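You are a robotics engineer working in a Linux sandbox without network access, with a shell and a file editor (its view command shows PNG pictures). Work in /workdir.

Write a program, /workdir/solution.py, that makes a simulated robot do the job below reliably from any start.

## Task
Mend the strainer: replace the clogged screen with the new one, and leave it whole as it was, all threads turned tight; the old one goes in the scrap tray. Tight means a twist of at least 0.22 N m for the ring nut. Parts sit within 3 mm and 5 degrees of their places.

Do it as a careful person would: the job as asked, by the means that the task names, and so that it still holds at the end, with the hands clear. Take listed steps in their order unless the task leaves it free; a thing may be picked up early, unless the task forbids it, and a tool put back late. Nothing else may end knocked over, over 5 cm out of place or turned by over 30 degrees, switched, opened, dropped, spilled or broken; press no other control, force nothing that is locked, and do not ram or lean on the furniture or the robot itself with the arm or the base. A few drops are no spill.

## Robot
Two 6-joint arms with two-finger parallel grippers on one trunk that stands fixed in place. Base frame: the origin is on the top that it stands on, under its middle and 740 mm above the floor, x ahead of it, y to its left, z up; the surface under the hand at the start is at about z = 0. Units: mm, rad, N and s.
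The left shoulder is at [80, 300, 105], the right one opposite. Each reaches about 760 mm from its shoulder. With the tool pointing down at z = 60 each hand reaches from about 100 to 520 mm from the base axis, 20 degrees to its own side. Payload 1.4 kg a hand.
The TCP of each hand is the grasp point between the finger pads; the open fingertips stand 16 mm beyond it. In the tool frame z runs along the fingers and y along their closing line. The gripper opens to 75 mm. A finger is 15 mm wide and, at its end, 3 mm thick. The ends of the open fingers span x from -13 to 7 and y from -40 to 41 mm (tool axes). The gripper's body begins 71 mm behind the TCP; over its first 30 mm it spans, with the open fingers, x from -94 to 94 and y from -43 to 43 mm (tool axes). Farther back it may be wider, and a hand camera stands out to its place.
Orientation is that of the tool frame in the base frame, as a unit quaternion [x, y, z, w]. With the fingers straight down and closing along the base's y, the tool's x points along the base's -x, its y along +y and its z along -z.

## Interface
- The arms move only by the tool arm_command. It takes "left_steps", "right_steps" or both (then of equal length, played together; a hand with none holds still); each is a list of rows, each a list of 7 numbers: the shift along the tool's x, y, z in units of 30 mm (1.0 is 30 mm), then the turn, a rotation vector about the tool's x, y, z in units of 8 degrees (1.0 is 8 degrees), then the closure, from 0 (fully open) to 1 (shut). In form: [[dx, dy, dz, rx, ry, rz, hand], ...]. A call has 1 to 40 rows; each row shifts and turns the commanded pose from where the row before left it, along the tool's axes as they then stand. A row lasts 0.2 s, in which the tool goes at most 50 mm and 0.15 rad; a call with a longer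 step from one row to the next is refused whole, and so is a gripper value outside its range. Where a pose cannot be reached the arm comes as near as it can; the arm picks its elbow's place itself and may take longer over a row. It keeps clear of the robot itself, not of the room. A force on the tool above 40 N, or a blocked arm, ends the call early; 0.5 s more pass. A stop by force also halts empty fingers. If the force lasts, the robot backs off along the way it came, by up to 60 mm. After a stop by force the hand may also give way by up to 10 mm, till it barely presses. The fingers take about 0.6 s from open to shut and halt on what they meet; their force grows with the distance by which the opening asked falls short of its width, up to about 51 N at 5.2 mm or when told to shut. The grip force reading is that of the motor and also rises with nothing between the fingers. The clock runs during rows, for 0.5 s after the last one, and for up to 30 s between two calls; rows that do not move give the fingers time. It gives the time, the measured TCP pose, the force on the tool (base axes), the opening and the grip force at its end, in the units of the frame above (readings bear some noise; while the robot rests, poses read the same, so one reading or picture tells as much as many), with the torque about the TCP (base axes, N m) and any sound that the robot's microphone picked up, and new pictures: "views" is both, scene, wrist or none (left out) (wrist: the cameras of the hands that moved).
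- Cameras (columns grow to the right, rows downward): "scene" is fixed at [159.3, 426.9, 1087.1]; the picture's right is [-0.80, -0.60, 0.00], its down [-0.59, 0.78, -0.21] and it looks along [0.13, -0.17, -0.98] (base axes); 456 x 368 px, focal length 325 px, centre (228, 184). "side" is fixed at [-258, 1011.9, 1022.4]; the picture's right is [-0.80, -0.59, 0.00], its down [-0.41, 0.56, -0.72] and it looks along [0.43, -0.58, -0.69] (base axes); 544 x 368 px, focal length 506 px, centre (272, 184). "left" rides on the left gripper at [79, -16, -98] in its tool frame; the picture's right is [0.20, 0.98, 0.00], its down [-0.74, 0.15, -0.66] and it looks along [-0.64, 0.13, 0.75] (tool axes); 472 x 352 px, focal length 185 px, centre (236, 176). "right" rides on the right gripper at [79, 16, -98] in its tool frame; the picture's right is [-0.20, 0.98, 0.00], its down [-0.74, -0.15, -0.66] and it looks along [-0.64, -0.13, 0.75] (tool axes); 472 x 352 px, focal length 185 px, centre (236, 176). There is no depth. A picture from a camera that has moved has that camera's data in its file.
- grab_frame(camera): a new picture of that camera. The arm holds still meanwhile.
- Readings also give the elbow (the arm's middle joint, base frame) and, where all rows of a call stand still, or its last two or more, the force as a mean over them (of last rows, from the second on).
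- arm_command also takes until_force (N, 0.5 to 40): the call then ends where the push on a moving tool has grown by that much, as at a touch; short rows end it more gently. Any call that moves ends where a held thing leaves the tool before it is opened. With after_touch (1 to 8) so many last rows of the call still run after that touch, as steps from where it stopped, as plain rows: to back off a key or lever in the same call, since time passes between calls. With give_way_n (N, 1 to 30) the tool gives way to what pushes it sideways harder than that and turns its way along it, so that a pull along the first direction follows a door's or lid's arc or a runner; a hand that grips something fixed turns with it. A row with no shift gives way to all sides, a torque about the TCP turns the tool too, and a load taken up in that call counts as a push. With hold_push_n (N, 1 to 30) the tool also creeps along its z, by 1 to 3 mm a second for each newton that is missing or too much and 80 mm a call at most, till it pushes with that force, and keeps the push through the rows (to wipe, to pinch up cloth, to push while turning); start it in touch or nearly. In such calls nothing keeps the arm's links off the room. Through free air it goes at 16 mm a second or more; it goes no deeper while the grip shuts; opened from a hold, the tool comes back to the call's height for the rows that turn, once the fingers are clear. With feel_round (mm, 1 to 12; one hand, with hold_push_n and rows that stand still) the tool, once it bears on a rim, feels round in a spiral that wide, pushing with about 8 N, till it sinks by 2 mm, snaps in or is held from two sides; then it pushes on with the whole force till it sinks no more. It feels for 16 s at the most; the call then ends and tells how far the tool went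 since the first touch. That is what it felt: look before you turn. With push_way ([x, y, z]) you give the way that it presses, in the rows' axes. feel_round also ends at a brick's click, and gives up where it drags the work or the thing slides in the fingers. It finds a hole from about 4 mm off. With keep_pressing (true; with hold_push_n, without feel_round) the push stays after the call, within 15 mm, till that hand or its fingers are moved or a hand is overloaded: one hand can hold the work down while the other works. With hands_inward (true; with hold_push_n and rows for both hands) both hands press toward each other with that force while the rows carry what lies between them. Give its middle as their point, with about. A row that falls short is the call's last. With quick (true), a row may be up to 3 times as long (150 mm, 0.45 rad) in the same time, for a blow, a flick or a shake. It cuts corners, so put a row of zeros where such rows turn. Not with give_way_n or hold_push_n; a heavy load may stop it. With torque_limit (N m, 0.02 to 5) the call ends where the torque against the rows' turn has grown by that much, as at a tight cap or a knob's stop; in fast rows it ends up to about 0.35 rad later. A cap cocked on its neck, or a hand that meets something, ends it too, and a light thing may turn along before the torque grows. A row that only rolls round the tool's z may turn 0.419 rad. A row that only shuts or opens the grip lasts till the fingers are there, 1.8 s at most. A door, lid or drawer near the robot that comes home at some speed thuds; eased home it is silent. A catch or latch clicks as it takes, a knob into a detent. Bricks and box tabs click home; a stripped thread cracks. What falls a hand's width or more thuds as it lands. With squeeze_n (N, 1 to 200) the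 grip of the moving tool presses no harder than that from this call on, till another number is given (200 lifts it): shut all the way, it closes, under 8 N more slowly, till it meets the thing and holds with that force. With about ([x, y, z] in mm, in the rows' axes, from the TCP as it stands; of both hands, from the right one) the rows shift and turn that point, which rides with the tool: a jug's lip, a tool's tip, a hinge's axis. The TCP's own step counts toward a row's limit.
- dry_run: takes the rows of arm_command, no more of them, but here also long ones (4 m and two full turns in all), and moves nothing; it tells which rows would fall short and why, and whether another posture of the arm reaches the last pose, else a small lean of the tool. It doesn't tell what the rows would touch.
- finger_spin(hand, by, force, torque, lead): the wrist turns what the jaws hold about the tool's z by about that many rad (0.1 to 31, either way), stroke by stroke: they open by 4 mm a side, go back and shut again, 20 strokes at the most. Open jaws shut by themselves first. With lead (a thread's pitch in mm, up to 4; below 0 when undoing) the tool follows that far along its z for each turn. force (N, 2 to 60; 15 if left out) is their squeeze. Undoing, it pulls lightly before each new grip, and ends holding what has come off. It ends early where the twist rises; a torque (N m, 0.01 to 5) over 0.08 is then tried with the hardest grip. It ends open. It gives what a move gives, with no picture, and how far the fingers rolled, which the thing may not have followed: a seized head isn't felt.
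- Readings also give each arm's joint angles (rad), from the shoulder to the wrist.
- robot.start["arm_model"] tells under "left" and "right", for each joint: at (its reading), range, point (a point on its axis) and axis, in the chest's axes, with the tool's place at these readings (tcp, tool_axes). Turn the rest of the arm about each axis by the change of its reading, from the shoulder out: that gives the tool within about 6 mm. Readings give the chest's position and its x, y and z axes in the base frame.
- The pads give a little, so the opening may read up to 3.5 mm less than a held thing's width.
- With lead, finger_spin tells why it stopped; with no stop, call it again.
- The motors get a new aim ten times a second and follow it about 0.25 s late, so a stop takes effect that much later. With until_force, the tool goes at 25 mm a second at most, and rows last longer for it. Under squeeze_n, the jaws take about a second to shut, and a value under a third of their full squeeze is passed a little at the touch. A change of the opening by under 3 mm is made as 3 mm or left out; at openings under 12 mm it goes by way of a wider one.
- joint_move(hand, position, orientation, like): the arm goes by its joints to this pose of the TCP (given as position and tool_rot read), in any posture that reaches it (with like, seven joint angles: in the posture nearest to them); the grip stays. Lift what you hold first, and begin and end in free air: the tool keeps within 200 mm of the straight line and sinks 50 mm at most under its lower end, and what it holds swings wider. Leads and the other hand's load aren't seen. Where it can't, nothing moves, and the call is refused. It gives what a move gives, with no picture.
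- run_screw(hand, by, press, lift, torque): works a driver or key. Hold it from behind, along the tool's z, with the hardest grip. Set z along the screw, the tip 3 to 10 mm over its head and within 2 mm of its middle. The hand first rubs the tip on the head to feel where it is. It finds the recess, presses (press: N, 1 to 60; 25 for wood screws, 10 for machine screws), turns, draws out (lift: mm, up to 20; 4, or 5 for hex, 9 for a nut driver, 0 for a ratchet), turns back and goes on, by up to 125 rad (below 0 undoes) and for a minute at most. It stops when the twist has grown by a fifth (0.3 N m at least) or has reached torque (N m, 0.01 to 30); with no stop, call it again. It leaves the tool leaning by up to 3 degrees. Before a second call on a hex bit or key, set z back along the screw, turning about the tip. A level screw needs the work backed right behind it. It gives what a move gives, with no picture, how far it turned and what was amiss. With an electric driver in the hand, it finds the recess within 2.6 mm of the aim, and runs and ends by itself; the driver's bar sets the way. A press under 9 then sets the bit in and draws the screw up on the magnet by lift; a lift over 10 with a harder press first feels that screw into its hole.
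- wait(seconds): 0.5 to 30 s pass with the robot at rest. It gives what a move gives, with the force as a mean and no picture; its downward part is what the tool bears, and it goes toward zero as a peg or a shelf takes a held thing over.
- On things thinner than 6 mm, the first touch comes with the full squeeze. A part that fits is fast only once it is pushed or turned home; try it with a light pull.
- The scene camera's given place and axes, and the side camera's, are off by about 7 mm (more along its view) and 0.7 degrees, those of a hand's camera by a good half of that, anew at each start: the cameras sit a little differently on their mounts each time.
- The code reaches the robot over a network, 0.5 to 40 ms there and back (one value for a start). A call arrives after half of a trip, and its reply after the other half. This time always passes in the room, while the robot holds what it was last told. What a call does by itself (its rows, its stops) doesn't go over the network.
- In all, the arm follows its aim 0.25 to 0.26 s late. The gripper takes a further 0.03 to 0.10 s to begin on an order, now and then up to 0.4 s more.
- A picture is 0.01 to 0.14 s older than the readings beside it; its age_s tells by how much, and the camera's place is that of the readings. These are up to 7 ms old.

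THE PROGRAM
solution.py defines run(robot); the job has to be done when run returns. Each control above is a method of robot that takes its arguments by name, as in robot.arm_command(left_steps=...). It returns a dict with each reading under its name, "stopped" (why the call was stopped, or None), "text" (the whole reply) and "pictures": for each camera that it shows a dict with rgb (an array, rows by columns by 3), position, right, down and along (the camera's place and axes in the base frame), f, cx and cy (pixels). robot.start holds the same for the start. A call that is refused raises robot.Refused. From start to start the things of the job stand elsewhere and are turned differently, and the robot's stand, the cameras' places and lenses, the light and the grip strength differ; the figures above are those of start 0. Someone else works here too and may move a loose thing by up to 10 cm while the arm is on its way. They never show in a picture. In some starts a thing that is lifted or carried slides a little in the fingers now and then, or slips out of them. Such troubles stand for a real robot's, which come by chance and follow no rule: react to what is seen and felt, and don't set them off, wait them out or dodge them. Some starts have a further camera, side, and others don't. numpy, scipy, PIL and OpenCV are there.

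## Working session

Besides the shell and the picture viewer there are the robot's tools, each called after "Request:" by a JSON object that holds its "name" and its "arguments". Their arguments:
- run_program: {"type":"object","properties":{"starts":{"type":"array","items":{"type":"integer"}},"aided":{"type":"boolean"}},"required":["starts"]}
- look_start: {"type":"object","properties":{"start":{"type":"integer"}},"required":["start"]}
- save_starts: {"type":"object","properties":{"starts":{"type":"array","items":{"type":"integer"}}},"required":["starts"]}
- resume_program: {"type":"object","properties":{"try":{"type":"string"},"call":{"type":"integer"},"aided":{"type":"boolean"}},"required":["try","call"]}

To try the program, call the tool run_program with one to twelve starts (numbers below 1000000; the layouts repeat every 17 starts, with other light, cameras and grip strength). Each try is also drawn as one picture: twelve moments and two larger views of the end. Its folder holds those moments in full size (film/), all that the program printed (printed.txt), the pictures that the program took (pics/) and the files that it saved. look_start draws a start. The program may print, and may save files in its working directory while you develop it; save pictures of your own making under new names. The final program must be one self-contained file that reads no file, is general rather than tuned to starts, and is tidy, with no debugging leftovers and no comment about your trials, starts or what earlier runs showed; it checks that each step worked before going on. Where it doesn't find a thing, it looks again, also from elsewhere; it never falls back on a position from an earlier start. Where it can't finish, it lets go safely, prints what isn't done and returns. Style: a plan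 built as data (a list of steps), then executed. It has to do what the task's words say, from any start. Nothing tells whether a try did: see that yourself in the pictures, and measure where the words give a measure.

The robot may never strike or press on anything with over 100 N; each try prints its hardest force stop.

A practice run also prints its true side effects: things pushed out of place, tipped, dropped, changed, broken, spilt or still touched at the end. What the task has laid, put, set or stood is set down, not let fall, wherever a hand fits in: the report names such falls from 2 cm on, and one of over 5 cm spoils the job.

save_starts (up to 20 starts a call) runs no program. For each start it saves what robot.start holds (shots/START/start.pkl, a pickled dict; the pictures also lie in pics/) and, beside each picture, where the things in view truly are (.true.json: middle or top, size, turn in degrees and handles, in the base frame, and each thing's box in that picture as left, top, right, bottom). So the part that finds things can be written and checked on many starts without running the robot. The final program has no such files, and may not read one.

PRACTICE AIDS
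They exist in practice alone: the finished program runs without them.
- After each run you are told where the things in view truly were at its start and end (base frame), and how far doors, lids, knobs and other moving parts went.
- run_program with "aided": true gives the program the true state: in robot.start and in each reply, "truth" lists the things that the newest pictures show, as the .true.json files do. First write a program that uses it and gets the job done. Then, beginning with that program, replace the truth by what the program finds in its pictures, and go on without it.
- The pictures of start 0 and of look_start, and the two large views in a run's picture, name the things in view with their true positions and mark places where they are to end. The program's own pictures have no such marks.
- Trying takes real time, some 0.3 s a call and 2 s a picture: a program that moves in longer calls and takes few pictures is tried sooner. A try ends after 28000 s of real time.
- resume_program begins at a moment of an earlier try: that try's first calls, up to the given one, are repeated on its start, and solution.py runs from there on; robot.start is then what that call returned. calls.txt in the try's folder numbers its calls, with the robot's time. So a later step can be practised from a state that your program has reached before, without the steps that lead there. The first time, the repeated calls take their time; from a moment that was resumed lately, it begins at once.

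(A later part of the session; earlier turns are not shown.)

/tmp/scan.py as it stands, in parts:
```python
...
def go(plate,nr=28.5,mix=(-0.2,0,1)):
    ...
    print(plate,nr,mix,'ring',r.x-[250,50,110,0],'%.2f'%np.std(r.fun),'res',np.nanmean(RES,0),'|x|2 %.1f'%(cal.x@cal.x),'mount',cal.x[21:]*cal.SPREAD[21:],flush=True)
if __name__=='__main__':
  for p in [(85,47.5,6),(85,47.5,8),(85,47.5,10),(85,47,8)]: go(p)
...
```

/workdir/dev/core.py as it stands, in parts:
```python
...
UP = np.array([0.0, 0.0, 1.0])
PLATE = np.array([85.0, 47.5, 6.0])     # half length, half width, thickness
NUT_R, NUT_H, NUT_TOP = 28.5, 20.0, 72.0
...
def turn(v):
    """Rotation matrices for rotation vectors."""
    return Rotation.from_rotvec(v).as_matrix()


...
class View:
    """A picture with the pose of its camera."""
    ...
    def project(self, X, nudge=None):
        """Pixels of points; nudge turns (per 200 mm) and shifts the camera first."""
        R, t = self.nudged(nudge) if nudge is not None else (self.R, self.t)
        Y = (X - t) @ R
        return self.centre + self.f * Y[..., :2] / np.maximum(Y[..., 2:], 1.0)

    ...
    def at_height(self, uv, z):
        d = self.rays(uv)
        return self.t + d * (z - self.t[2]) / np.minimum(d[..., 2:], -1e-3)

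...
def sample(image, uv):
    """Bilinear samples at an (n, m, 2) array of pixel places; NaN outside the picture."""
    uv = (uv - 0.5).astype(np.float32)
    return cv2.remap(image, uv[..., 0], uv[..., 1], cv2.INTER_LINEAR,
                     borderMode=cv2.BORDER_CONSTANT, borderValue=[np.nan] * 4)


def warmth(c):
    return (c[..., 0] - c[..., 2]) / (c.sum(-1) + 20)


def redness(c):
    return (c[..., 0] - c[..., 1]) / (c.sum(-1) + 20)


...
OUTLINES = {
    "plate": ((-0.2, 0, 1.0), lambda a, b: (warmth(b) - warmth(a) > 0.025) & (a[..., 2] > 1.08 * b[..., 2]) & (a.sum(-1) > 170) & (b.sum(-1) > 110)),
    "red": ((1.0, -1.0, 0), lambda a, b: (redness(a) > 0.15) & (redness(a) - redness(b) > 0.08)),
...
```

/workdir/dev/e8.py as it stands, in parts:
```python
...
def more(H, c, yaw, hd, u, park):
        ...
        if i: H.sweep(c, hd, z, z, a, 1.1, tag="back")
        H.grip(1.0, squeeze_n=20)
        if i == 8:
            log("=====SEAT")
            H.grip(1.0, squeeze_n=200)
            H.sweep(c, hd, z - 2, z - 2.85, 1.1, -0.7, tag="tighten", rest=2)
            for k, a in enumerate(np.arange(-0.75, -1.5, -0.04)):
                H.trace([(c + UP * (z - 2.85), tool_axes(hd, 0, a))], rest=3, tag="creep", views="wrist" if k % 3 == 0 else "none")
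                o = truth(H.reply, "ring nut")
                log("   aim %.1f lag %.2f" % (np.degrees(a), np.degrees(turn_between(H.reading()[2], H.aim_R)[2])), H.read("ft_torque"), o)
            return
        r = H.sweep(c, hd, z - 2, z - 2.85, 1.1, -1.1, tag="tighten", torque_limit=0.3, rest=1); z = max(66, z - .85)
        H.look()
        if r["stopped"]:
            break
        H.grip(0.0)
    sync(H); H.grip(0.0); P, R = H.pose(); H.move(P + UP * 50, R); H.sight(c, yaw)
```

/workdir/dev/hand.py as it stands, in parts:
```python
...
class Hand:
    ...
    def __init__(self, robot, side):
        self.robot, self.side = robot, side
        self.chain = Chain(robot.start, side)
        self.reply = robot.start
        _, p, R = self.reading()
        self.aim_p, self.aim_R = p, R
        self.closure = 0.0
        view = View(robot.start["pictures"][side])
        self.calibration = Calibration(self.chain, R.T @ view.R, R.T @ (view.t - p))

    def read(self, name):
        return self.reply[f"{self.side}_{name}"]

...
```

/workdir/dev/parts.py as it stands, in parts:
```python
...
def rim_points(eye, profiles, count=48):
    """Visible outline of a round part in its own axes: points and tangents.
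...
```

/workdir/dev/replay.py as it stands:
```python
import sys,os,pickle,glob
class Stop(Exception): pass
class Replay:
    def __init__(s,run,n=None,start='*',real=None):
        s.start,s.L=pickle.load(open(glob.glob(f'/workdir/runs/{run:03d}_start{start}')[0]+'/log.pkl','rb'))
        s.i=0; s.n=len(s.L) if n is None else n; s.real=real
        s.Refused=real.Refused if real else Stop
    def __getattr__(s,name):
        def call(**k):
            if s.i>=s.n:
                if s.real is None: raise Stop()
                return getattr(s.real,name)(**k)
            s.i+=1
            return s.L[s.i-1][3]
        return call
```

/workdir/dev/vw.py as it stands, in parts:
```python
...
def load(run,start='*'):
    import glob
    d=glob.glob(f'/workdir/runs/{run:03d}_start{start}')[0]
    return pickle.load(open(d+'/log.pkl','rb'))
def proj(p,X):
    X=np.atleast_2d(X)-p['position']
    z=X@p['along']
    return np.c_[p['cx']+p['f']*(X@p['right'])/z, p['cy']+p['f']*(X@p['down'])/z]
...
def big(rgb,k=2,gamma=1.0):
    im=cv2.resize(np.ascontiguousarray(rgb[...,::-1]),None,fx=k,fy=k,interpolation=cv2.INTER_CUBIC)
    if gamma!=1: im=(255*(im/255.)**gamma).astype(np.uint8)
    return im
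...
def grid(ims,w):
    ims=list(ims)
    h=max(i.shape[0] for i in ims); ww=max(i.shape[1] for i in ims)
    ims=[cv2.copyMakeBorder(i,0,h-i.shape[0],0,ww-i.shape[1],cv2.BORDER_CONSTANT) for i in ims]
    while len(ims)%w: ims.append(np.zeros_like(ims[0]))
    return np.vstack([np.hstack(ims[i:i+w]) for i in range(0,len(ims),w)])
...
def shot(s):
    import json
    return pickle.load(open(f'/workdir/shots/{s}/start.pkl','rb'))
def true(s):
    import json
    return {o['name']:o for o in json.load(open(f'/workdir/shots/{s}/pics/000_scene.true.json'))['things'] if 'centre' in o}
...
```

```bash
cd /workdir/dev; python - <<'E'
s=open('/tmp/scan.py').read()
s=s[:s.index("if __name__")]+'''
PROF=[None]
def band_outline(eye,centre,axis,radius,low,high,count=60):
    X,T=rim_points(eye-centre+UP*20,PROF[0],count); return X-UP*20,T,None
def nut(r,c0,c1): PROF[0]=[[(0,0),(r-c0,0),(r,c0+.01),(r,20-c1-.01),(r-c1,20),(0,20)]]; print('nut',r,c0,c1,end=' ')
mix=(0.4,0.3,0.3)
for n in [(28.5,0,0),(29,0,0),(29,1,1),(29,2,2),(29,2,1),(29,3,1),(28.5,2,0),(28.5,2,1)]: nut(*n); go((85,47.5,10),28.5,mix)
nut(29,2,2)
for p in [(85,47.8,10),(85,48,10),(85,47.8,9),(85,48,8)]: go(p,28.5,mix)
'''
open('/tmp/scan.py','w').write(s)
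E
python /tmp/scan.py 2>&1 | sed 's/(0.4, 0.3, 0.3)//' | cut -c1-200
cat > /tmp/z.py <<'E'
import sys; sys.path.insert(0,'/workdir/dev')
from vw import *
exec(''.join(open('/workdir/dev/'+f).read() for f in ('core.py','parts.py')))
V=pickle.load(open('/tmp/v7.pkl','rb')); ims=[]
for i,c in ((167,[358,128,10]),(178,[249,48,144]),(10,[250,50,62])):
    pic,R,t,*_=V[i]; v=View(pic,R,t); u=v.project(np.array(c,float)).astype(int); k=6
    ims.append(big(pic['rgb'],k,0.7)[max(0,u[1]-50)*k:(u[1]+70)*k,(u[0]-50)*k:(u[0]+50)*k])
cv2.imwrite('/workdir/view/a.png',grid(ims,3))
E
python /tmp/z.py
```

```text
nut 28.5 0 0 (85, 47.5, 10) 28.5  ring [ 0.94  0.47  0.19 13.68] 0.29 res [0.19 0.56] |x|2 5.6 mount [ 0.   -0.19  0.18 -0.31 -0.02  0.09]
nut 29 0 0 (85, 47.5, 10) 28.5  ring [ 0.49  0.68 -0.07 13.67] 0.32 res [0.22 0.47] |x|2 5.9 mount [-0.02 -0.21  0.27 -0.22 -0.08  0.07]
nut 29 1 1 (85, 47.5, 10) 28.5  ring [ 0.93  0.45  0.19 13.7 ] 0.29 res [0.2  0.47] |x|2 5.5 mount [ 0.01 -0.2   0.16 -0.25 -0.02  0.08]
nut 29 2 2 (85, 47.5, 10) 28.5  ring [ 1.37  0.17  0.44 13.74] 0.27 res [0.2  0.56] |x|2 5.4 mount [ 0.03 -0.19  0.1  -0.29  0.01  0.09]
nut 29 2 1 (85, 47.5, 10) 28.5  ring [ 1.33  0.12  0.46 13.73] 0.27 res [0.21 0.48] |x|2 5.4 mount [ 0.03 -0.19  0.1  -0.29  0.01  0.09]
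nut 29 3 1 (85, 47.5, 10) 28.5  ring [ 1.74 -0.27  0.71 13.76] 0.26 res [0.21 0.51] |x|2 5.5 mount [ 0.02 -0.17  0.05 -0.33  0.04  0.1 ]
nut 28.5 2 0 (85, 47.5, 10) 28.5  ring [ 1.8  -0.26  0.73 13.75] 0.26 res [0.21 0.57] |x|2 5.6 mount [ 0.   -0.15  0.09 -0.38  0.03  0.11]
nut 28.5 2 1 (85, 47.5, 10) 28.5  ring [ 1.84 -0.21  0.72 13.74] 0.26 res [0.21 0.62] |x|2 5.4 mount [ 0.02 -0.17  0.06 -0.34  0.04  0.1 ]
nut 29 2 2 (85, 47.8, 10) 28.5  ring [ 0.87 -0.15  0.81 13.7 ] 0.25 res [0.15 0.54] |x|2 5.5 mount [ 0.09 -0.15  0.03 -0.29  0.05  0.09]
(85, 48, 10) 28.5  ring [ 0.53 -0.4   1.05 13.7 ] 0.25 res [0.13 0.55] |x|2 5.7 mount [ 0.12 -0.13 -0.02 -0.27  0.07  0.08]
(85, 47.8, 9) 28.5  ring [ 1.3  -0.55  0.07 13.76] 0.25 res [0.16 0.5 ] |x|2 5.6 mount [ 0.09 -0.13 -0.01 -0.33  0.07  0.1 ]
(85, 48, 8) 28.5  ring [ 1.32 -1.11 -0.44 13.78] 0.27 res [0.18 0.48] |x|2 6.1 mount [ 0.13 -0.08 -0.11 -0.35  0.12  0.11]
```

View /workdir/view/a.png

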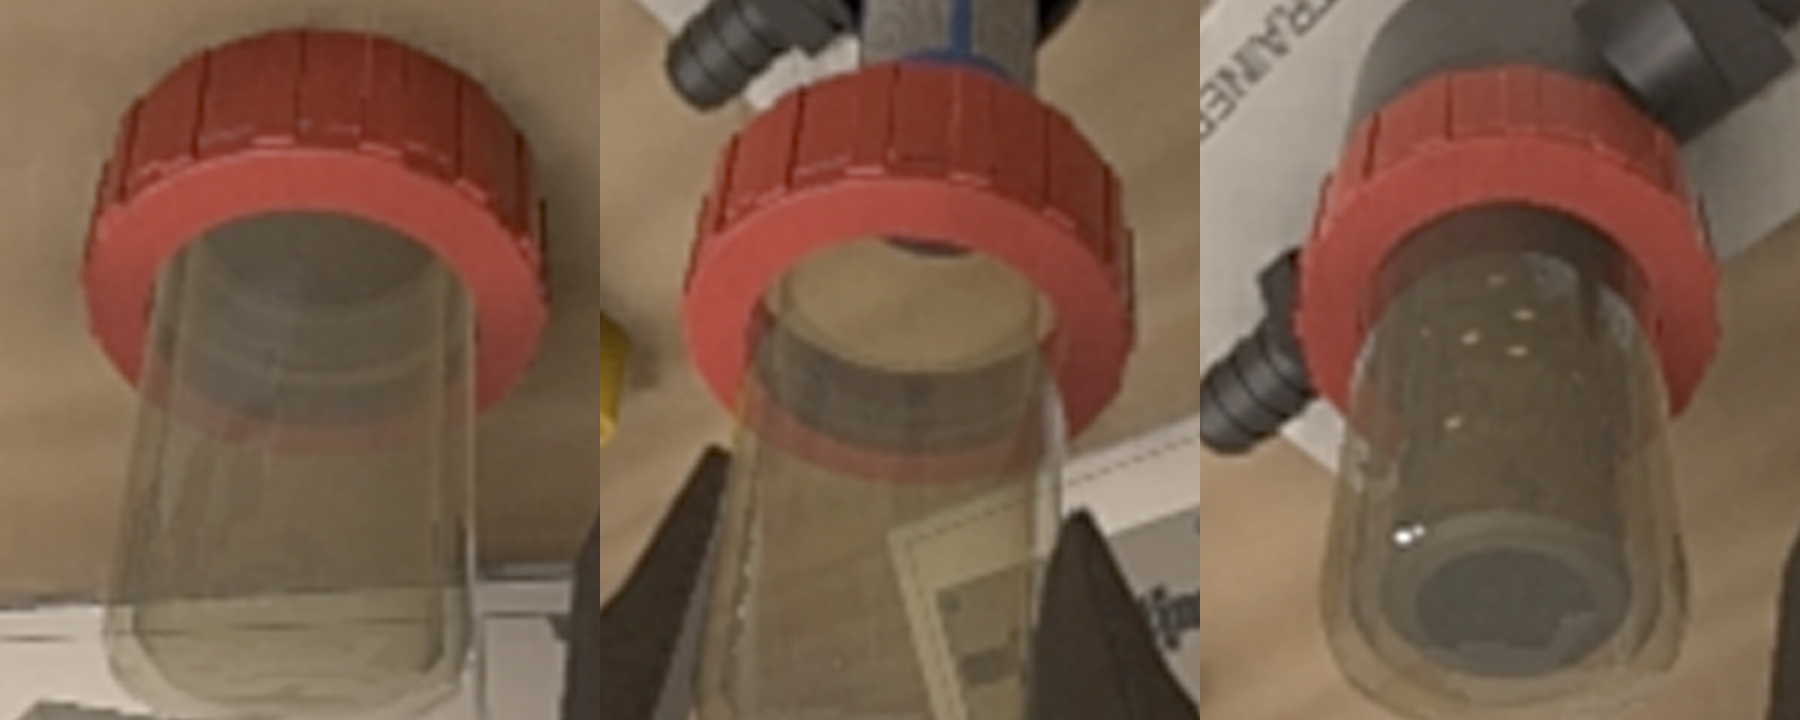

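```bash
cd /workdir/dev; sed -i 's/PLATE = np.array(\[85.0, 47.5, 6.0\])/PLATE = np.array([85.0, 48.0, 10.0])/; s/"plate": ((-0.2, 0, 1.0)/"plate": ((0.3, 0.3, 0.4)/' core.py
```

```text
(no output)
```

Request:
{"name": "save_starts", "arguments": {"starts": [17,18,19,20,21,22,23,24,25,26,27,28,29,30,31,32,33,34,35,36]}}

```text
shots/17: start.pkl, pics/000_scene.true.json, pics/000_right.true.json, pics/000_left.true.json, pics/000_side.true.json
shots/18: start.pkl, pics/000_scene.true.json, pics/000_right.true.json, pics/000_left.true.json, pics/000_side.true.json
shots/19: start.pkl, pics/000_scene.true.json, pics/000_right.true.json, pics/000_left.true.json, pics/000_side.true.json
shots/20: start.pkl, pics/000_scene.true.json, pics/000_right.true.json, pics/000_left.true.json, pics/000_side.true.json
shots/21: start.pkl, pics/000_scene.true.json, pics/000_right.true.json, pics/000_left.true.json, pics/000_side.true.json
shots/22: start.pkl, pics/000_scene.true.json, pics/000_right.true.json, pics/000_left.true.json, pics/000_side.true.json
shots/23: start.pkl, pics/000_scene.true.json, pics/000_right.true.json, pics/000_left.true.json, pics/000_side.true.json
shots/24: start.pkl, pics/000_scene.true.json, pics/000_right.true.json, pics/000_left.true.json, pics/000_side.true.json
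shots/25: start.pkl, pics/000_scene.true.json, pics/000_right.true.json, pics/000_left.true.json, pics/000_side.true.json
shots/26: start.pkl, pics/000_scene.true.json, pics/000_right.true.json, pics/000_left.true.json, pics/000_side.true.json
shots/27: start.pkl, pics/000_scene.true.json, pics/000_right.true.json, pics/000_left.true.json, pics/000_side.true.json
shots/28: start.pkl, pics/000_scene.true.json, pics/000_right.true.json, pics/000_left.true.json, pics/000_side.true.json
shots/29: start.pkl, pics/000_scene.true.json, pics/000_right.true.json, pics/000_left.true.json, pics/000_side.true.json
shots/30: start.pkl, pics/000_scene.true.json, pics/000_right.true.json, pics/000_left.true.json, pics/000_side.true.json
shots/31: start.pkl, pics/000_scene.true.json, pics/000_right.true.json, pics/000_left.true.json, pics/000_side.true.json
shots/32: start.pkl, pics/000_scene.true.json, pics/000_right.true.json, pics/000_left.true.json, pics/000_side.true.json
shots/33: start.pkl, pics/000_scene.true.json, pics/000_right.true.json, pics/000_left.true.json, pics/000_side.true.json
shots/34: start.pkl, pics/000_scene.true.json, pics/000_right.true.json, pics/000_left.true.json, pics/000_side.true.json
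shots/35: start.pkl, pics/000_scene.true.json, pics/000_right.true.json, pics/000_left.true.json, pics/000_side.true.json
shots/36: start.pkl, pics/000_scene.true.json, pics/000_right.true.json, pics/000_left.true.json, pics/000_side.true.json
```

Request:
{"name": "save_starts", "arguments": {"starts": [37,38,39,40,41,42,43,44,45,46,47,48,49,50,51,52,53,54,55,56]}}

```text
shots/37: start.pkl, pics/000_scene.true.json, pics/000_right.true.json, pics/000_left.true.json, pics/000_side.true.json
shots/38: start.pkl, pics/000_scene.true.json, pics/000_right.true.json, pics/000_left.true.json, pics/000_side.true.json
shots/39: start.pkl, pics/000_scene.true.json, pics/000_right.true.json, pics/000_left.true.json, pics/000_side.true.json
shots/40: start.pkl, pics/000_scene.true.json, pics/000_right.true.json, pics/000_left.true.json, pics/000_side.true.json
shots/41: start.pkl, pics/000_scene.true.json, pics/000_right.true.json, pics/000_left.true.json, pics/000_side.true.json
shots/42: start.pkl, pics/000_scene.true.json, pics/000_right.true.json, pics/000_left.true.json, pics/000_side.true.json
shots/43: start.pkl, pics/000_scene.true.json, pics/000_right.true.json, pics/000_left.true.json, pics/000_side.true.json
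shots/44: start.pkl, pics/000_scene.true.json, pics/000_right.true.json, pics/000_left.true.json, pics/000_side.true.json
shots/45: start.pkl, pics/000_scene.true.json, pics/000_right.true.json, pics/000_left.true.json, pics/000_side.true.json
shots/46: start.pkl, pics/000_scene.true.json, pics/000_right.true.json, pics/000_left.true.json, pics/000_side.true.json
shots/47: start.pkl, pics/000_scene.true.json, pics/000_right.true.json, pics/000_left.true.json, pics/000_side.true.json
shots/48: start.pkl, pics/000_scene.true.json, pics/000_right.true.json, pics/000_left.true.json, pics/000_side.true.json
shots/49: start.pkl, pics/000_scene.true.json, pics/000_right.true.json, pics/000_left.true.json, pics/000_side.true.json
shots/50: start.pkl, pics/000_scene.true.json, pics/000_right.true.json, pics/000_left.true.json, pics/000_side.true.json
shots/51: start.pkl, pics/000_scene.true.json, pics/000_right.true.json, pics/000_left.true.json, pics/000_side.true.json
shots/52: start.pkl, pics/000_scene.true.json, pics/000_right.true.json, pics/000_left.true.json, pics/000_side.true.json
shots/53: start.pkl, pics/000_scene.true.json, pics/000_right.true.json, pics/000_left.true.json, pics/000_side.true.json
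shots/54: start.pkl, pics/000_scene.true.json, pics/000_right.true.json, pics/000_left.true.json, pics/000_side.true.json
shots/55: start.pkl, pics/000_scene.true.json, pics/000_right.true.json, pics/000_left.true.json, pics/000_side.true.json
shots/56: start.pkl, pics/000_scene.true.json, pics/000_right.true.json, pics/000_left.true.json, pics/000_side.true.json
```

```bash
cd /workdir/dev; python - <<'E'
from vw import *
ims=[]
for s in range(17,34):
    st=shot(s); p=st['pictures']['scene']; im=np.ascontiguousarray(p['rgb'][...,::-1]); cv2.putText(im,'%d L%d'%(s,s%17),(4,16),0,.6,(0,255,0),2); ims.append(cv2.resize(im,None,fx=.85,fy=.85,interpolation=cv2.INTER_AREA))
cv2.imwrite('../view/a.png',grid(ims,5))
for s in range(57):
    t=true(s); t0=true(s%17); st=shot(s); p=st['pictures']['scene']
    if s<17: print(s,{k[:6]:(v['centre'][:2],v['yaw']) for k,v in t.items() if k in('ring nut','screen','leaflet')})
    else:
        d=[np.abs(np.array(t[k]['centre'])-t0[k]['centre']).max() for k in t if k in t0]
        if max(d)>0: print('diff',s,d)
print(np.array([[*shot(s)['pictures']['scene']['position'],shot(s)['pictures']['scene']['f']] for s in range(57)]).round().T[[0,1,2,3]][:,::3])
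E
```

```text
0 {'screen': ([351.0, 609.0], 78.0), 'ring n': ([300.0, 350.0], -90.0), 'leafle': ([524.0, 349.0], -89.0)}
1 {'screen': ([258.0, 465.0], -41.0), 'ring n': ([300.0, 350.0], -90.0), 'leafle': ([572.0, 245.0], -81.0)}
2 {'screen': ([285.0, 219.0], -17.0), 'ring n': ([250.0, 50.0], -90.0), 'leafle': ([554.0, 55.0], -94.0)}
3 {'screen': ([365.0, 133.0], 100.0), 'ring n': ([300.0, 100.0], -90.0), 'leafle': ([551.0, 41.0], -88.0)}
4 {'screen': ([246.0, 191.0], -163.0), 'ring n': ([250.0, 50.0], -90.0), 'leafle': ([479.0, -21.0], -99.0)}
5 {'screen': ([228.0, 156.0], 127.0), 'ring n': ([350.0, 50.0], -90.0), 'leafle': ([578.0, 77.0], -82.0)}
6 {'screen': ([302.0, 438.0], 49.0), 'ring n': ([250.0, 300.0], -90.0), 'leafle': ([482.0, 403.0], -101.0)}
7 {'screen': ([265.0, 469.0], -157.0), 'ring n': ([300.0, 200.0], -90.0), 'leafle': ([582.0, 228.0], -92.0)}
8 {'screen': ([375.0, 291.0], -64.0), 'ring n': ([354.0, 71.0], -135.0), 'leafle': ([507.0, -135.0], -148.0)}
9 {'screen': ([101.0, 146.0], -59.0), 'ring n': ([300.0, 100.0], -90.0), 'leafle': ([526.0, 62.0], -91.0)}
10 {'screen': ([225.0, 97.0], 178.0), 'ring n': ([350.0, 150.0], -90.0), 'leafle': ([535.0, 266.0], -78.0)}
11 {'screen': ([178.0, 168.0], 115.0), 'ring n': ([350.0, 50.0], -90.0), 'leafle': ([568.0, -38.0], -102.0)}
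12 {'screen': ([235.0, 153.0], -179.0), 'ring n': ([350.0, 50.0], -90.0), 'leafle': ([567.0, 59.0], -90.0)}
13 {'screen': ([216.0, 383.0], -86.0), 'ring n': ([200.0, 200.0], -90.0), 'leafle': ([450.0, 302.0], -95.0)}
14 {'screen': ([281.0, 480.0], -62.0), 'ring n': ([300.0, 350.0], -90.0), 'leafle': ([565.0, 243.0], -99.0)}
15 {'screen': ([151.0, 190.0], 90.0), 'ring n': ([300.0, 100.0], -90.0), 'leafle': ([542.0, 148.0], -106.0)}
16 {'screen': ([343.0, 569.0], -174.0), 'ring n': ([300.0, 350.0], -90.0), 'leafle': ([507.0, 456.0], -81.0)}
[[ 1.590e+02  5.200e+01  2.260e+02  4.000e+00 -1.000e+00 -1.380e+02
   2.920e+02 -2.200e+01  3.870e+02  3.450e+02  2.760e+02  3.340e+02
  -7.900e+01  5.400e+01  2.650e+02  8.700e+01  3.860e+02  1.840e+02
   4.500e+01]
 [ 4.270e+02 -1.660e+02 -7.000e+01  1.190e+02 -7.000e+01  6.000e+01
   3.080e+02  2.200e+02 -1.800e+01 -4.000e+00 -1.900e+01  4.080e+02
   5.900e+01  8.500e+01  5.540e+02  2.710e+02  3.910e+02  4.250e+02
  -6.100e+01]
 [ 1.087e+03  9.290e+02  1.113e+03  1.012e+03  9.960e+02  1.014e+03
   1.387e+03  9.390e+02  1.072e+03  1.042e+03  1.072e+03  1.080e+03
   9.300e+02  9.990e+02  1.330e+03  9.780e+02  1.054e+03  1.090e+03
   9.430e+02]
 [ 3.250e+02  4.420e+02  3.270e+02  3.710e+02  5.060e+02  5.060e+02
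   5.060e+02  4.210e+02  3.060e+02  4.720e+02  2.830e+02  4.220e+02
   5.060e+02  4.330e+02  5.060e+02  3.670e+02  4.770e+02  3.090e+02
   5.060e+02]]
```

View /workdir/view/a.png

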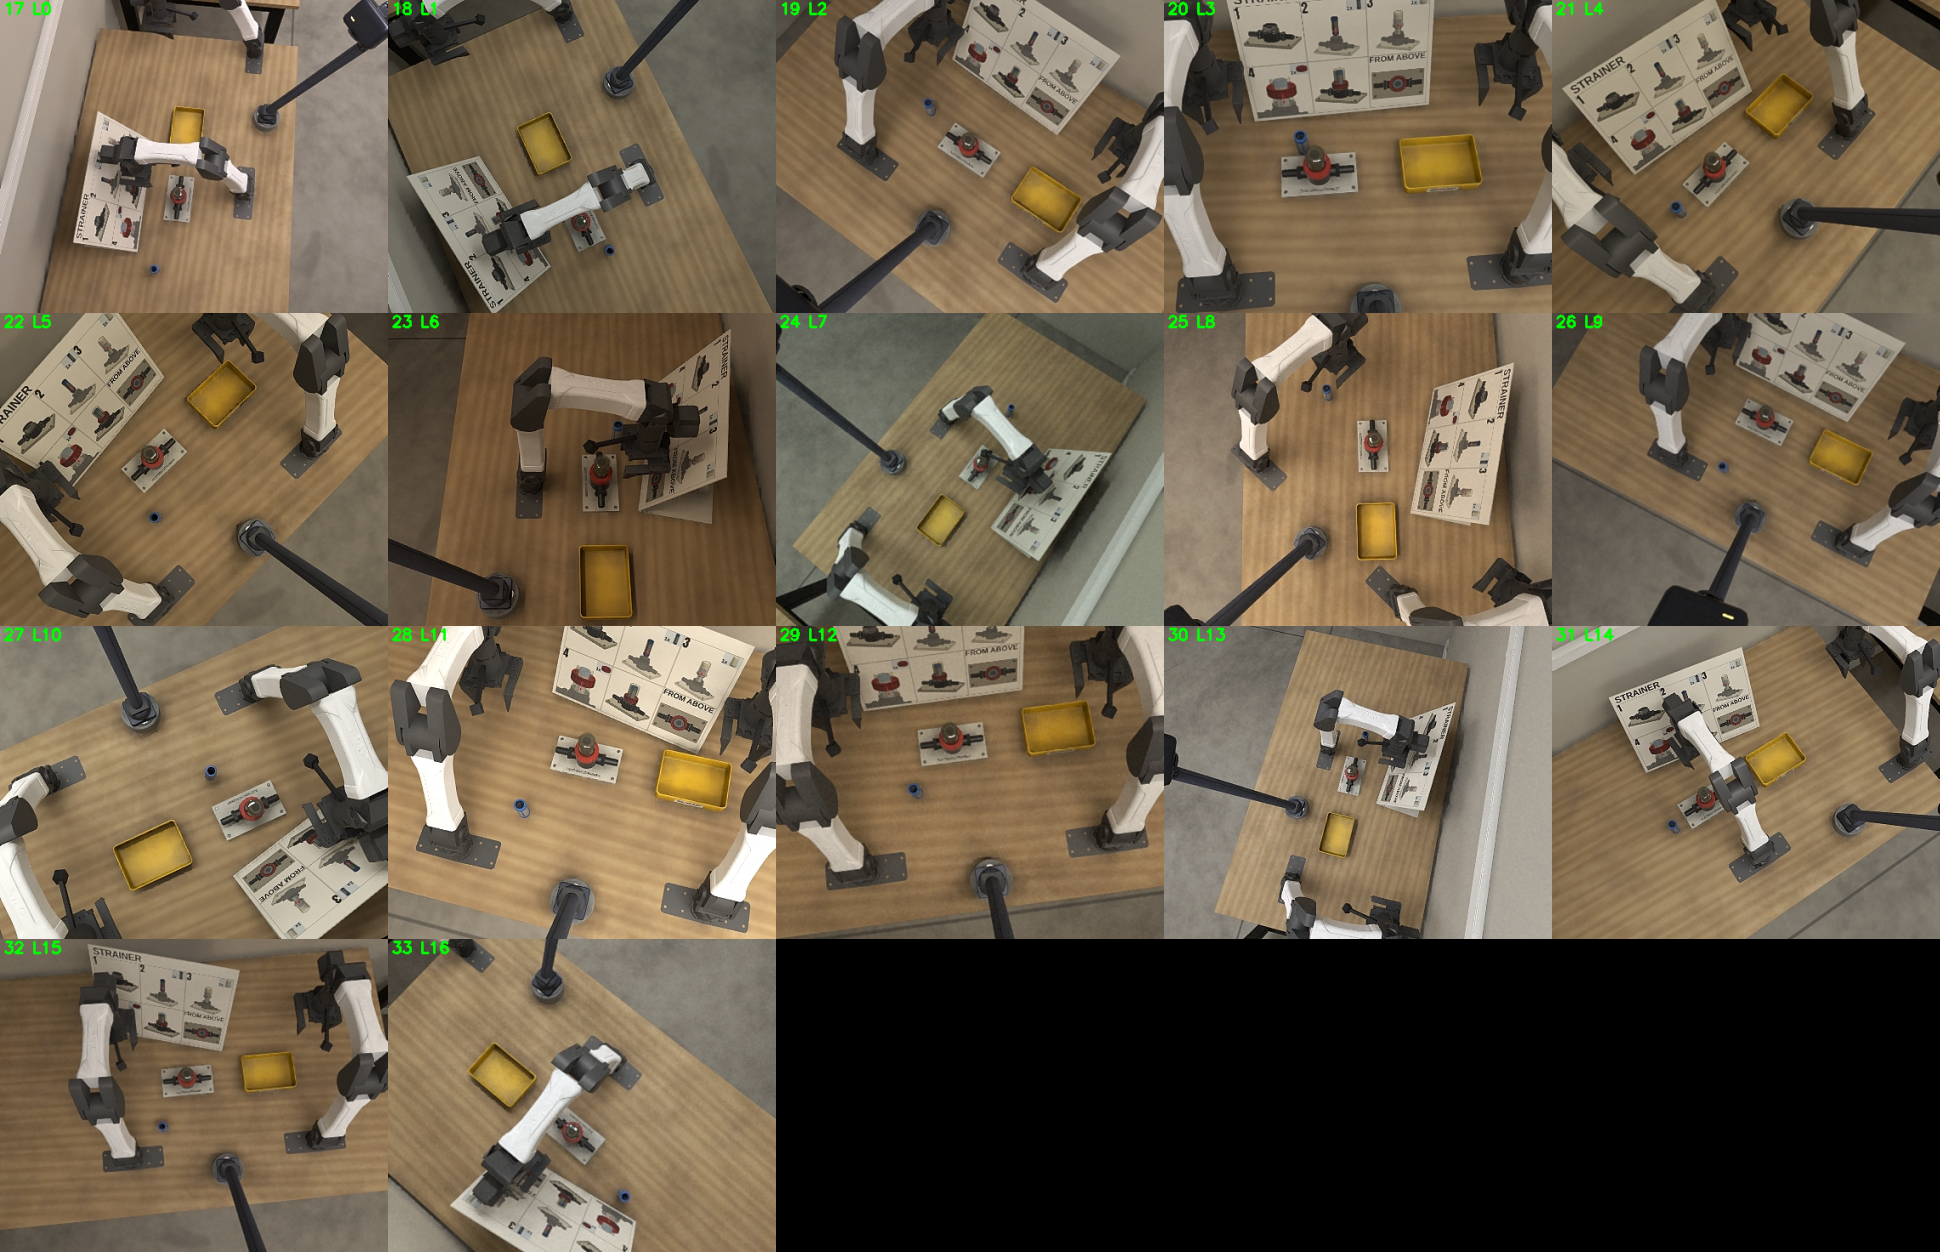

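```bash
cd /workdir/dev; cat > find.py <<'E'


# ---------------------------------------------------------------- finding things by their colours

def blobs(mask, least, most=1e9):
    """Centres of the connected patches within these sizes, largest first."""
    _, _, stats, centres = cv2.connectedComponentsWithStats(mask.astype(np.uint8))
    sizes = stats[:, cv2.CC_STAT_AREA]
    return [centres[k] + 0.5 for k in np.argsort(-sizes) if k and least <= sizes[k] <= most]


def opened(mask, size):
    return cv2.morphologyEx(mask.astype(np.uint8), cv2.MORPH_OPEN, np.ones((size, size), np.uint8)) > 0


class Colours:
    """What each pixel of a view shows, judged against the wood of the table top."""

    def __init__(self, view):
        c = cv2.GaussianBlur(view.rgb, (0, 0), 0.8)
        warm, red, bright = warmth(c), redness(c), c.sum(-1)
        wood = (warm > 0.1) & (red < 0.17) & (bright > 100)
        wood = wood if wood.any() else ~wood
        wood &= warm > 0.75 * np.percentile(warm[wood], 70)
        warm0, red0, bright0 = (np.median(v[wood]) for v in (warm, red, bright))
        self.red = (red > red0 + 0.1) & (c[..., 1] - c[..., 2] < 0.12 * bright)
        self.blue = (warm < warm0 - 0.3) & (bright > 0.15 * bright0)
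        self.yellow = (warm > warm0 + 0.11) & (c[..., 1] - c[..., 2] > 0.2 * bright)
        self.table = (np.abs(warm - warm0) < 0.07) & (np.abs(red - red0) < 0.04) & (bright > 0.4 * bright0)
        self.pale = (warm < warm0 - 0.08) & (bright > 0.65 * bright0) & ~self.blue & ~self.red
        self.dark = (bright < 0.55 * bright0) & ~self.table & ~self.red & ~self.blue & ~self.yellow


def flatten(view, mask, centre, yaw, half, step):
    """A mask as it falls on the level plane through centre: the grid's points and their values."""
    s = np.arange(-(half // step), half // step + 1) * step
    X = centre + np.stack([*np.meshgrid(s, s, indexing="ij"), np.zeros((len(s), len(s)))], -1) @ turn(UP * yaw).T
    return X, np.nan_to_num(sample(mask.astype(np.float32), view.project(X)))


def box_mean(values, half, step):
    size = 2 * np.round(np.array(half) / step).astype(int) + 1
    return cv2.blur(values, (int(size[1]), int(size[0])), borderType=cv2.BORDER_CONSTANT)


def find_strainer(view):
    """A red nut in the middle of a pale plate on the bare top: (score, centre, yaw)."""
    colours, best = Colours(view), (0.0, None, None)
    area = (view.f / view.t[2]) ** 2
    inner, outer = PLATE[:2], PLATE[:2] + 15
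    share = inner.prod() / outer.prod()
    for uv in blobs(colours.red, 250 * area, 6000 * area):
        guess = view.at_height(uv, NUT_TOP - 6) * [1, 1, 0] + UP * PLATE[2]
        for yaw in np.radians(np.arange(-180, 0, 2)):
            X, plate = flatten(view, colours.pale - 2.0 * colours.table, guess, yaw, 126, 3)
            _, table = flatten(view, colours.table, guess, yaw, 126, 3)
            around = (box_mean(table, outer, 3) - share * box_mean(table, inner, 3)) / (1 - share)
            score = (box_mean(plate, inner, 3) + around) * (np.linalg.norm(X - guess, axis=-1) < 24)
            k = np.unravel_index(score.argmax(), score.shape)
            if score[k] > best[0]:
                best = (float(score[k]), X[k] * [1, 1, 0], yaw)
    return best


def find_tray(view, near=None):
    """The yellow tray, which may be partly hidden: (score, centre, yaw)."""
    colours, best = Colours(view), (0.0, None, None)
    yellow = opened(colours.yellow, 3)
    patches = blobs(yellow, 60)
    if not patches:
        return best
    guess = view.at_height(patches[0], TRAY[2] / 2) if near is None else near
    rows, columns = np.nonzero(yellow)
    close = np.linalg.norm((view.at_height(np.c_[columns, rows], TRAY[2] / 2) - guess)[:, :2], axis=1) < 220
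    if not close.any():
        return best
    hull = cv2.fillConvexPoly(np.zeros(yellow.shape, np.uint8), cv2.convexHull(np.c_[columns, rows][close].astype(np.int32)), 1) > 0
    evidence = np.where(hull, 1.0, -1.0 * colours.table)
    for yaw in np.radians(np.arange(-180, 0, 5)):
        levels = [flatten(view, evidence, guess * [1, 1, 0] + UP * z, yaw, 220, 4) for z in (4, TRAY[2])]
        score = box_mean((levels[0][1] + levels[1][1]) / 2, TRAY[:2], 4)
        k = np.unravel_index(score.argmax(), score.shape)
        if score[k] > best[0]:
            best = (float(score[k]), levels[0][0][k] * [1, 1, 0], yaw)
    return best
E
cat > /tmp/z.py <<'E'
import sys,time; sys.path.insert(0,'/workdir/dev')
from vw import *
exec(''.join(open('/workdir/dev/'+f).read() for f in ('core.py','parts.py','find.py')))
TRAY=np.array([85,60,40.])
np.set_printoptions(suppress=True,precision=0)
ims=[]
for s in range(57):
    st=shot(s); t=true(s); v=View(st['pictures']['scene']); t0=time.time()
    sc,c,yaw=find_strainer(v); t1=time.time(); sc2,c2,yaw2=find_tray(v); C=Colours(v)
    e=(c-t['ring nut']['centre'])[:2] if sc else 0
    B=[v.at_height(u,60) for u in blobs(C.blue,4)]
    d=sorted([np.linalg.norm((b-t['screen']['centre'])[:2]-e) for b in B]) if 'screen' in t else []
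    print(s,s%17,'%.2f'%sc,e,'%.0f'%(np.degrees(yaw or 0)-t['ring nut']['yaw']),'| %.2f'%sc2,(c2-t['scrap tray']['centre'])[:2]-e,'%.0f'%(np.degrees(yaw2)-t['scrap tray']['yaw']),'|',np.array(d), '%.1f'%(t1-t0))
    if s in (17,23,24,28,29,30,26,25,33,32):
        im=np.zeros(v.rgb.shape,np.uint8)+60
        for m,col in ((C.table,(60,120,160)),(C.pale,(220,220,220)),(C.dark,(0,0,0)),(C.red,(0,0,255)),(C.blue,(255,100,0)),(C.yellow,(0,255,255))): im[m]=col
        ims.append(cv2.resize(im,None,fx=.8,fy=.8,interpolation=cv2.INTER_NEAREST))
cv2.imwrite('/workdir/view/a.png',grid(ims,5))
E
python /tmp/z.py
```

```text
0 0 1.23 [184. 129.] 0 | 0.89 [-173. -131.] 0 | [215.] 0.2
1 1 1.09 [-10.   4.] 0 | 0.69 [-0. -2.] 0 | [2.] 0.2
2 2 1.36 [  6. -13.] 0 | 0.94 [2. 4.] 0 | [5.] 0.3
3 3 1.35 [9. 6.] 0 | 0.96 [2. 2.] 0 | [5.] 0.3
4 4 1.40 [-6. -5.] 0 | 0.95 [ 6. -2.] 0 | [4.] 0.4
5 5 1.39 [-5. 15.] 0 | 0.94 [ 6. -1.] 0 | [2.] 0.2
6 6 1.19 [-5.  6.] 0 | 0.94 [9. 1.] 0 | [] 0.2
7 7 1.27 [  5. -15.] 0 | 0.80 [3. 2.] 0 | [3.] 0.2
8 8 1.43 [-8.  5.] 1 | 0.96 [ 5. -2.] 0 | [2.] 0.2
9 9 1.38 [4. 5.] 0 | 0.95 [ 6. -0.] 0 | [3.] 0.3
10 10 1.28 [-16.  -9.] 0 | 0.92 [1. 1.] 0 | [3.] 0.2
11 11 1.38 [ 1. -3.] 0 | 0.98 [ 3. -4.] 0 | [ 4. 11.] 0.2
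12 12 1.38 [-3. 16.] 0 | 0.95 [5. 1.] 0 | [3.] 0.3
13 13 1.27 [ -7. -13.] 0 | 0.96 [ 4. -1.] 0 | [8.] 0.2
14 14 1.07 [  7. -22.] 2 | 0.93 [3. 3.] 0 | [2.] 0.2
15 15 1.32 [-15.  16.] 0 | 0.94 [-2.  1.] 0 | [7.] 0.2
16 16 1.28 [127. 230.] 10 | 0.81 [-132. -227.] 0 | [262.] 0.2
17 0 1.32 [ -8. -12.] 0 | 0.70 [ 3. -1.] 0 | [4.] 0.2
18 1 1.24 [  8. -16.] 0 | 0.96 [3. 2.] 0 | [4.] 0.2
19 2 1.41 [  7. -14.] 0 | 0.96 [4. 2.] 0 | [6.] 0.2
20 3 1.36 [-7. -3.] 0 | 0.94 [ 2. -1.] 0 | [  5. 339.] 0.3
21 4 1.28 [-22.   9.] 0 | 0.92 [6. 5.] 0 | [4.] 0.2
22 5 1.35 [10.  7.] 2 | 0.96 [4. 1.] 0 | [6. 9.] 0.4
23 6 1.23 [-16.   9.] 2 | 0.97 [ 7. -4.] 0 | [8.] 0.1
24 7 1.24 [-22.   1.] 0 | 0.81 [4. 1.] 0 | [4.] 0.2
25 8 1.40 [-3.  4.] 1 | 0.97 [ 1. -4.] 0 | [5.] 0.2
26 9 1.40 [ 9. -5.] 0 | 0.98 [ 5. -4.] 0 | [2.] 0.2
27 10 1.36 [ 2. -2.] 0 | 0.94 [3. 4.] 0 | [6. 8.] 0.2
28 11 1.38 [11. -6.] 0 | 0.95 [2. 2.] 0 | [2.] 0.3
29 12 1.43 [  1. -10.] 0 | 0.97 [ 4. -2.] 0 | [2.] 0.3
30 13 1.31 [-3. -9.] 0 | 0.44 [3. 2.] 0 | [2.] 0.1
31 14 0.99 [ 5. -1.] 0 | 0.95 [2. 0.] 0 | [2.] 0.2
32 15 1.41 [-10.   3.] 0 | 0.96 [2. 1.] 0 | [2.] 0.1
33 16 1.20 [144. 229.] 10 | 0.96 [-139. -234.] 0 | [266.] 0.2
34 0 1.25 [192. 133.] 0 | 0.76 [-176. -132.] 0 | [213.] 0.2
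35 1 1.18 [-13.   3.] 0 | 0.95 [ 6. -3.] 0 | [2.] 0.2
36 2 1.42 [ 2. 11.] 0 | 0.96 [ 2. -3.] 0 | [10.] 0.3
37 3 1.21 [-9. -8.] 2 | 0.94 [7. 5.] 0 | [2.] 0.2
38 4 1.40 [-5. -6.] 0 | 0.96 [5. 1.] 0 | [  5. 426.] 0.3
39 5 1.39 [-5.  7.] 0 | 0.95 [-0. -1.] 0 | [2.] 0.4
40 6 1.18 [208. 247.] -10 | 0.94 [-202. -246.] 0 | [323.] 0.2
41 7 1.13 [ -3. -11.] 0 | 0.97 [ 4. -1.] 0 | [3.] 0.2
42 8 1.26 [251. -92.] -13 | 0.94 [-237.   96.] 0 | [260.] 0.2
43 9 1.35 [ 6. -3.] 0 | 0.96 [-2. -0.] 0 | [3.] 0.2
44 10 1.36 [-12.  -8.] 0 | 0.96 [6. 4.] 0 | [3.] 0.2
45 11 1.30 [-14.  10.] 0 | 0.94 [-2.  1.] 0 | [3.] 0.2
46 12 1.30 [ 0. -2.] 0 | 0.94 [1. 1.] 0 | [5.] 0.4
47 13 1.39 [2. 6.] 0 | 0.96 [ 3. -1.] 0 | [5.] 0.1
48 14 1.10 [11.  1.] 0 | 0.95 [ 1. -0.] 0 | [3.] 0.2
49 15 1.34 [-3. 11.] 0 | 0.93 [7. 1.] 0 | [6.] 0.2
50 16 1.17 [146. 220.] 10 | 0.93 [-129. -231.] 0 | [271.] 0.2
51 0 1.20 [182. 134.] 2 | 0.87 [-168. -126.] 0 | [213.] 0.2
52 1 1.13 [ 10. -24.] 0 | 0.90 [ 1. 10.] 0 | [10. 13.] 0.2
53 2 1.39 [6. 6.] 0 | 0.96 [4. 2.] 0 | [4.] 0.4
54 3 1.38 [-5. 17.] 0 | 0.97 [3. 1.] 0 | [6.] 0.4
55 4 1.37 [5. 2.] 0 | 0.94 [ 3. -1.] 0 | [2.] 0.2
56 5 1.29 [-2. -1.] 0 | 0.92 [2. 4.] 0 | [5.] 0.4
```

View /workdir/view/a.png

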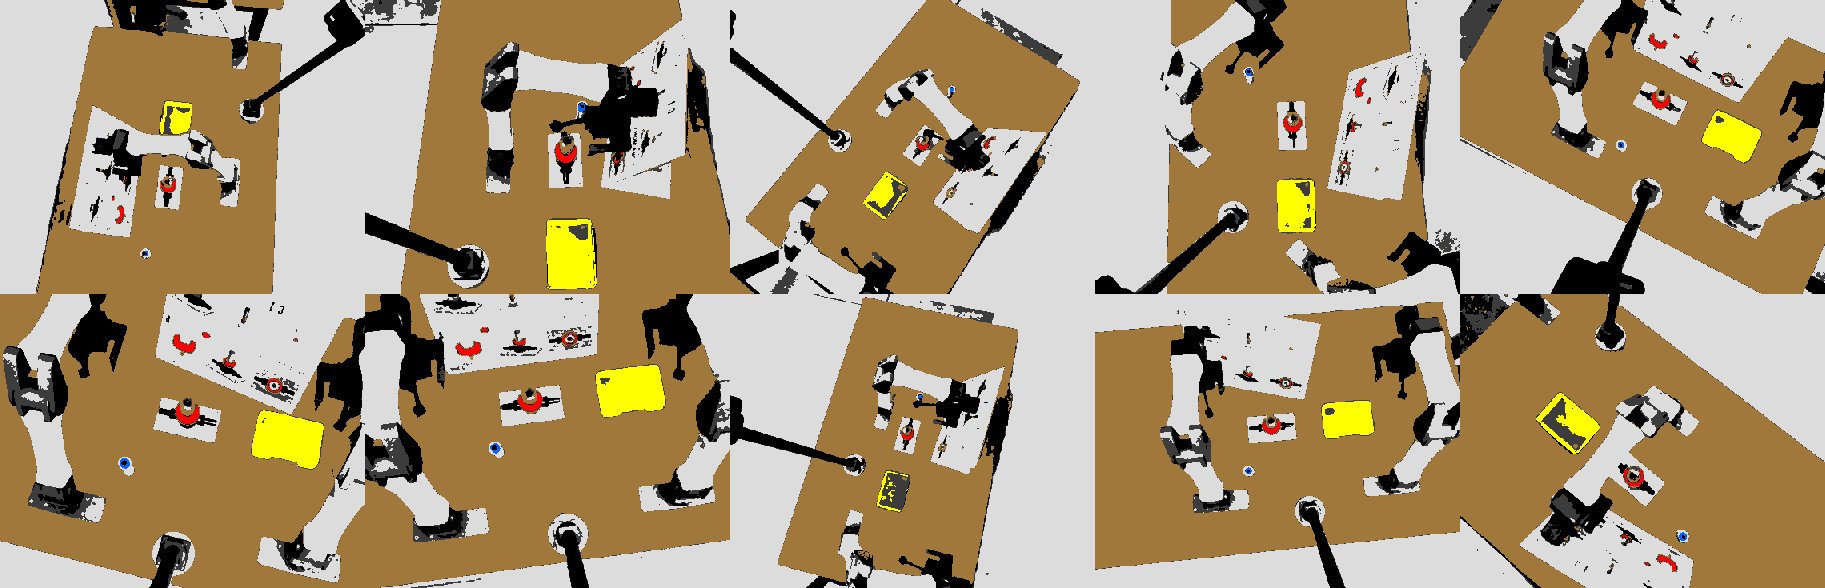

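```bash
cd /workdir/dev; python - <<'E'
s=open('find.py').read()
s=s.replace("self.yellow = (warm > warm0 + 0.11) & (c[..., 1] - c[..., 2] > 0.2 * bright)","self.yellow = (warm > warm0 + 0.075) & (c[..., 1] - c[..., 2] > 0.17 * bright)")
s=s.replace('''    """A red nut in the middle of a pale plate on the bare top: (score, centre, yaw)."""''','''    """A red nut between two dark pipes, on a pale plate on the bare top: (score, centre, yaw)."""''')
s=s.replace("""            around = (box_mean(table, outer, 3) - share * box_mean(table, inner, 3)) / (1 - share)
            score = (box_mean(plate, inner, 3) + around) * (np.linalg.norm(X - guess, axis=-1) < 24)
""","""            _, dark = flatten(view, colours.dark, guess + UP * (PIPE_Z - PLATE[2]), yaw, 126, 3)
            around = (box_mean(table, outer, 3) - share * box_mean(table, inner, 3)) / (1 - share)
            pipes = (81 * box_mean(dark, (81, 9), 3) - 36 * box_mean(dark, (36, 9), 3)) / 45
            score = (box_mean(plate, inner, 3) + around + pipes) * (np.linalg.norm(X - guess, axis=-1) < 24)
""").replace("    return best\n\n\ndef find_tray","    return best\n\n\ndef find_tray")
open('find.py','w').write(s)
E
sed -i 's/^TRAY=/PIPE_Z=27;TRAY=/' /tmp/z.py; python /tmp/z.py | cut -d'|' -f1,2 | paste - - | column -t -s$'\t'
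```

```text
bash: column: command not found
```

```bash
cd /workdir/dev; python /tmp/z.py | cut -d'|' -f1,2 | paste - - -
```

```text
0 0 1.77 [ 9. -1.] 0 | 0.93 [-1. -3.] 0 	1 1 1.60 [-10.   4.] 0 | 0.97 [ 3. -2.] 0 	2 2 1.93 [  6. -13.] 0 | 0.95 [3. 5.] 0 
3 3 1.93 [9. 6.] 0 | 0.97 [ 3. -1.] 0 	4 4 2.01 [-6. -5.] 0 | 0.96 [ 6. -2.] 0 	5 5 1.94 [-2. 15.] 0 | 0.97 [3. 0.] 0 
6 6 1.91 [-3.  6.] 2 | 0.97 [ 7. -3.] 0 	7 7 1.84 [  5. -18.] 0 | 0.96 [2. 5.] 0 	8 8 1.91 [-8.  5.] 1 | 0.98 [ 5. -5.] 0 
9 9 2.02 [4. 5.] 0 | 0.97 [ 3. -3.] 0 	10 10 1.88 [-16.  -9.] 0 | 0.95 [-2.  2.] 0 	11 11 1.99 [ 1. -3.] 0 | 0.99 [ 3. -4.] 0 
12 12 1.98 [-3. 19.] 0 | 0.97 [ 2. -3.] 0 	13 13 1.85 [ -4. -13.] 0 | 0.99 [ 3. -2.] 0 	14 14 1.65 [ 10. -21.] 0 | 0.95 [1. 3.] 0 
15 15 1.98 [-15.  16.] 0 | 0.96 [-2.  0.] 0 	16 16 1.89 [-10.   9.] 0 | 0.87 [ 2. -1.] 0 	17 0 2.01 [ -8. -15.] 0 | 0.75 [ 6. -1.] 0 
18 1 1.65 [  8. -19.] 0 | 0.98 [2. 6.] 0 	19 2 1.98 [  7. -14.] 0 | 0.98 [5. 2.] 0 	20 3 2.01 [-7. -3.] 0 | 0.95 [ 3. -1.] 0 
21 4 1.88 [-22.   9.] 0 | 0.95 [6. 5.] 0 	22 5 2.03 [13.  7.] 2 | 0.98 [ 6. -1.] 0 	23 6 1.92 [-16.   9.] 0 | 0.99 [ 6. -3.] 0 
24 7 1.78 [-22.   1.] 0 | 0.95 [4. 2.] 0 	25 8 1.94 [-3.  4.] 1 | 0.99 [ 3. -3.] 0 	26 9 1.93 [ 9. -5.] 0 | 0.99 [ 3. -2.] 0 
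27 10 2.01 [ 2. -2.] 0 | 0.98 [3. 3.] 0 	28 11 2.06 [11. -6.] 0 | 0.98 [2. 1.] 0 	29 12 2.05 [  1. -10.] 0 | 0.99 [ 1. -5.] 0 
30 13 1.85 [-3. -9.] 0 | 0.91 [4. 3.] 0 	31 14 1.44 [ 5. -4.] 0 | 0.96 [-1.  5.] 0 	32 15 1.96 [-10.   3.] 0 | 0.98 [-1. -2.] 0 
33 16 1.78 [4. 0.] 0 | 0.98 [-1. -6.] 0 	34 0 1.65 [16.  3.] 0 | 0.79 [ 0. -3.] 0 	35 1 1.96 [-13.   3.] 0 | 0.97 [ 4. -1.] 0 
36 2 2.05 [ 2. 11.] 0 | 0.98 [ 3. -3.] 0 	37 3 1.80 [-9. -5.] 0 | 0.97 [6. 3.] 0 	38 4 2.05 [-5. -6.] 0 | 0.97 [5. 1.] 0 
39 5 2.03 [-5.  7.] 0 | 0.97 [-4. -1.] 0 	40 6 1.59 [-0. -1.] 0 | 0.97 [9. 3.] 0 	41 7 1.65 [ -3. -11.] 0 | 0.98 [ 1. -3.] 0 
42 8 1.79 [12.  5.] -1 | 0.96 [0. 1.] 0 	43 9 2.01 [ 6. -3.] 0 | 0.98 [-1. -0.] 0 	44 10 1.98 [-12.  -8.] 0 | 0.97 [3. 0.] 0 
45 11 1.86 [-14.   7.] 0 | 0.96 [-3.  4.] 0 	46 12 1.93 [ 0. -2.] 0 | 0.97 [1. 1.] 0 	47 13 1.83 [2. 6.] 0 | 0.98 [3. 1.] 0 
48 14 1.69 [11.  1.] 0 | 0.97 [1. 3.] 0 	49 15 1.98 [-3. 11.] 0 | 0.95 [4. 1.] 0 	50 16 1.48 [  9. -15.] -2 | 0.96 [6. 3.] 0 
51 0 1.72 [9. 6.] 0 | 0.91 [5. 4.] 0 	52 1 1.56 [ 10. -18.] 0 | 0.96 [2. 3.] 0 	53 2 2.08 [6. 6.] 2 | 0.97 [ 5. -1.] 0 
54 3 2.05 [-5. 17.] 0 | 0.98 [3. 1.] 0 	55 4 1.89 [5. 2.] 0 | 0.98 [ 0. -1.] 0 	56 5 1.91 [-2. -1.] 0 | 0.95 [2. 3.] 0 
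```

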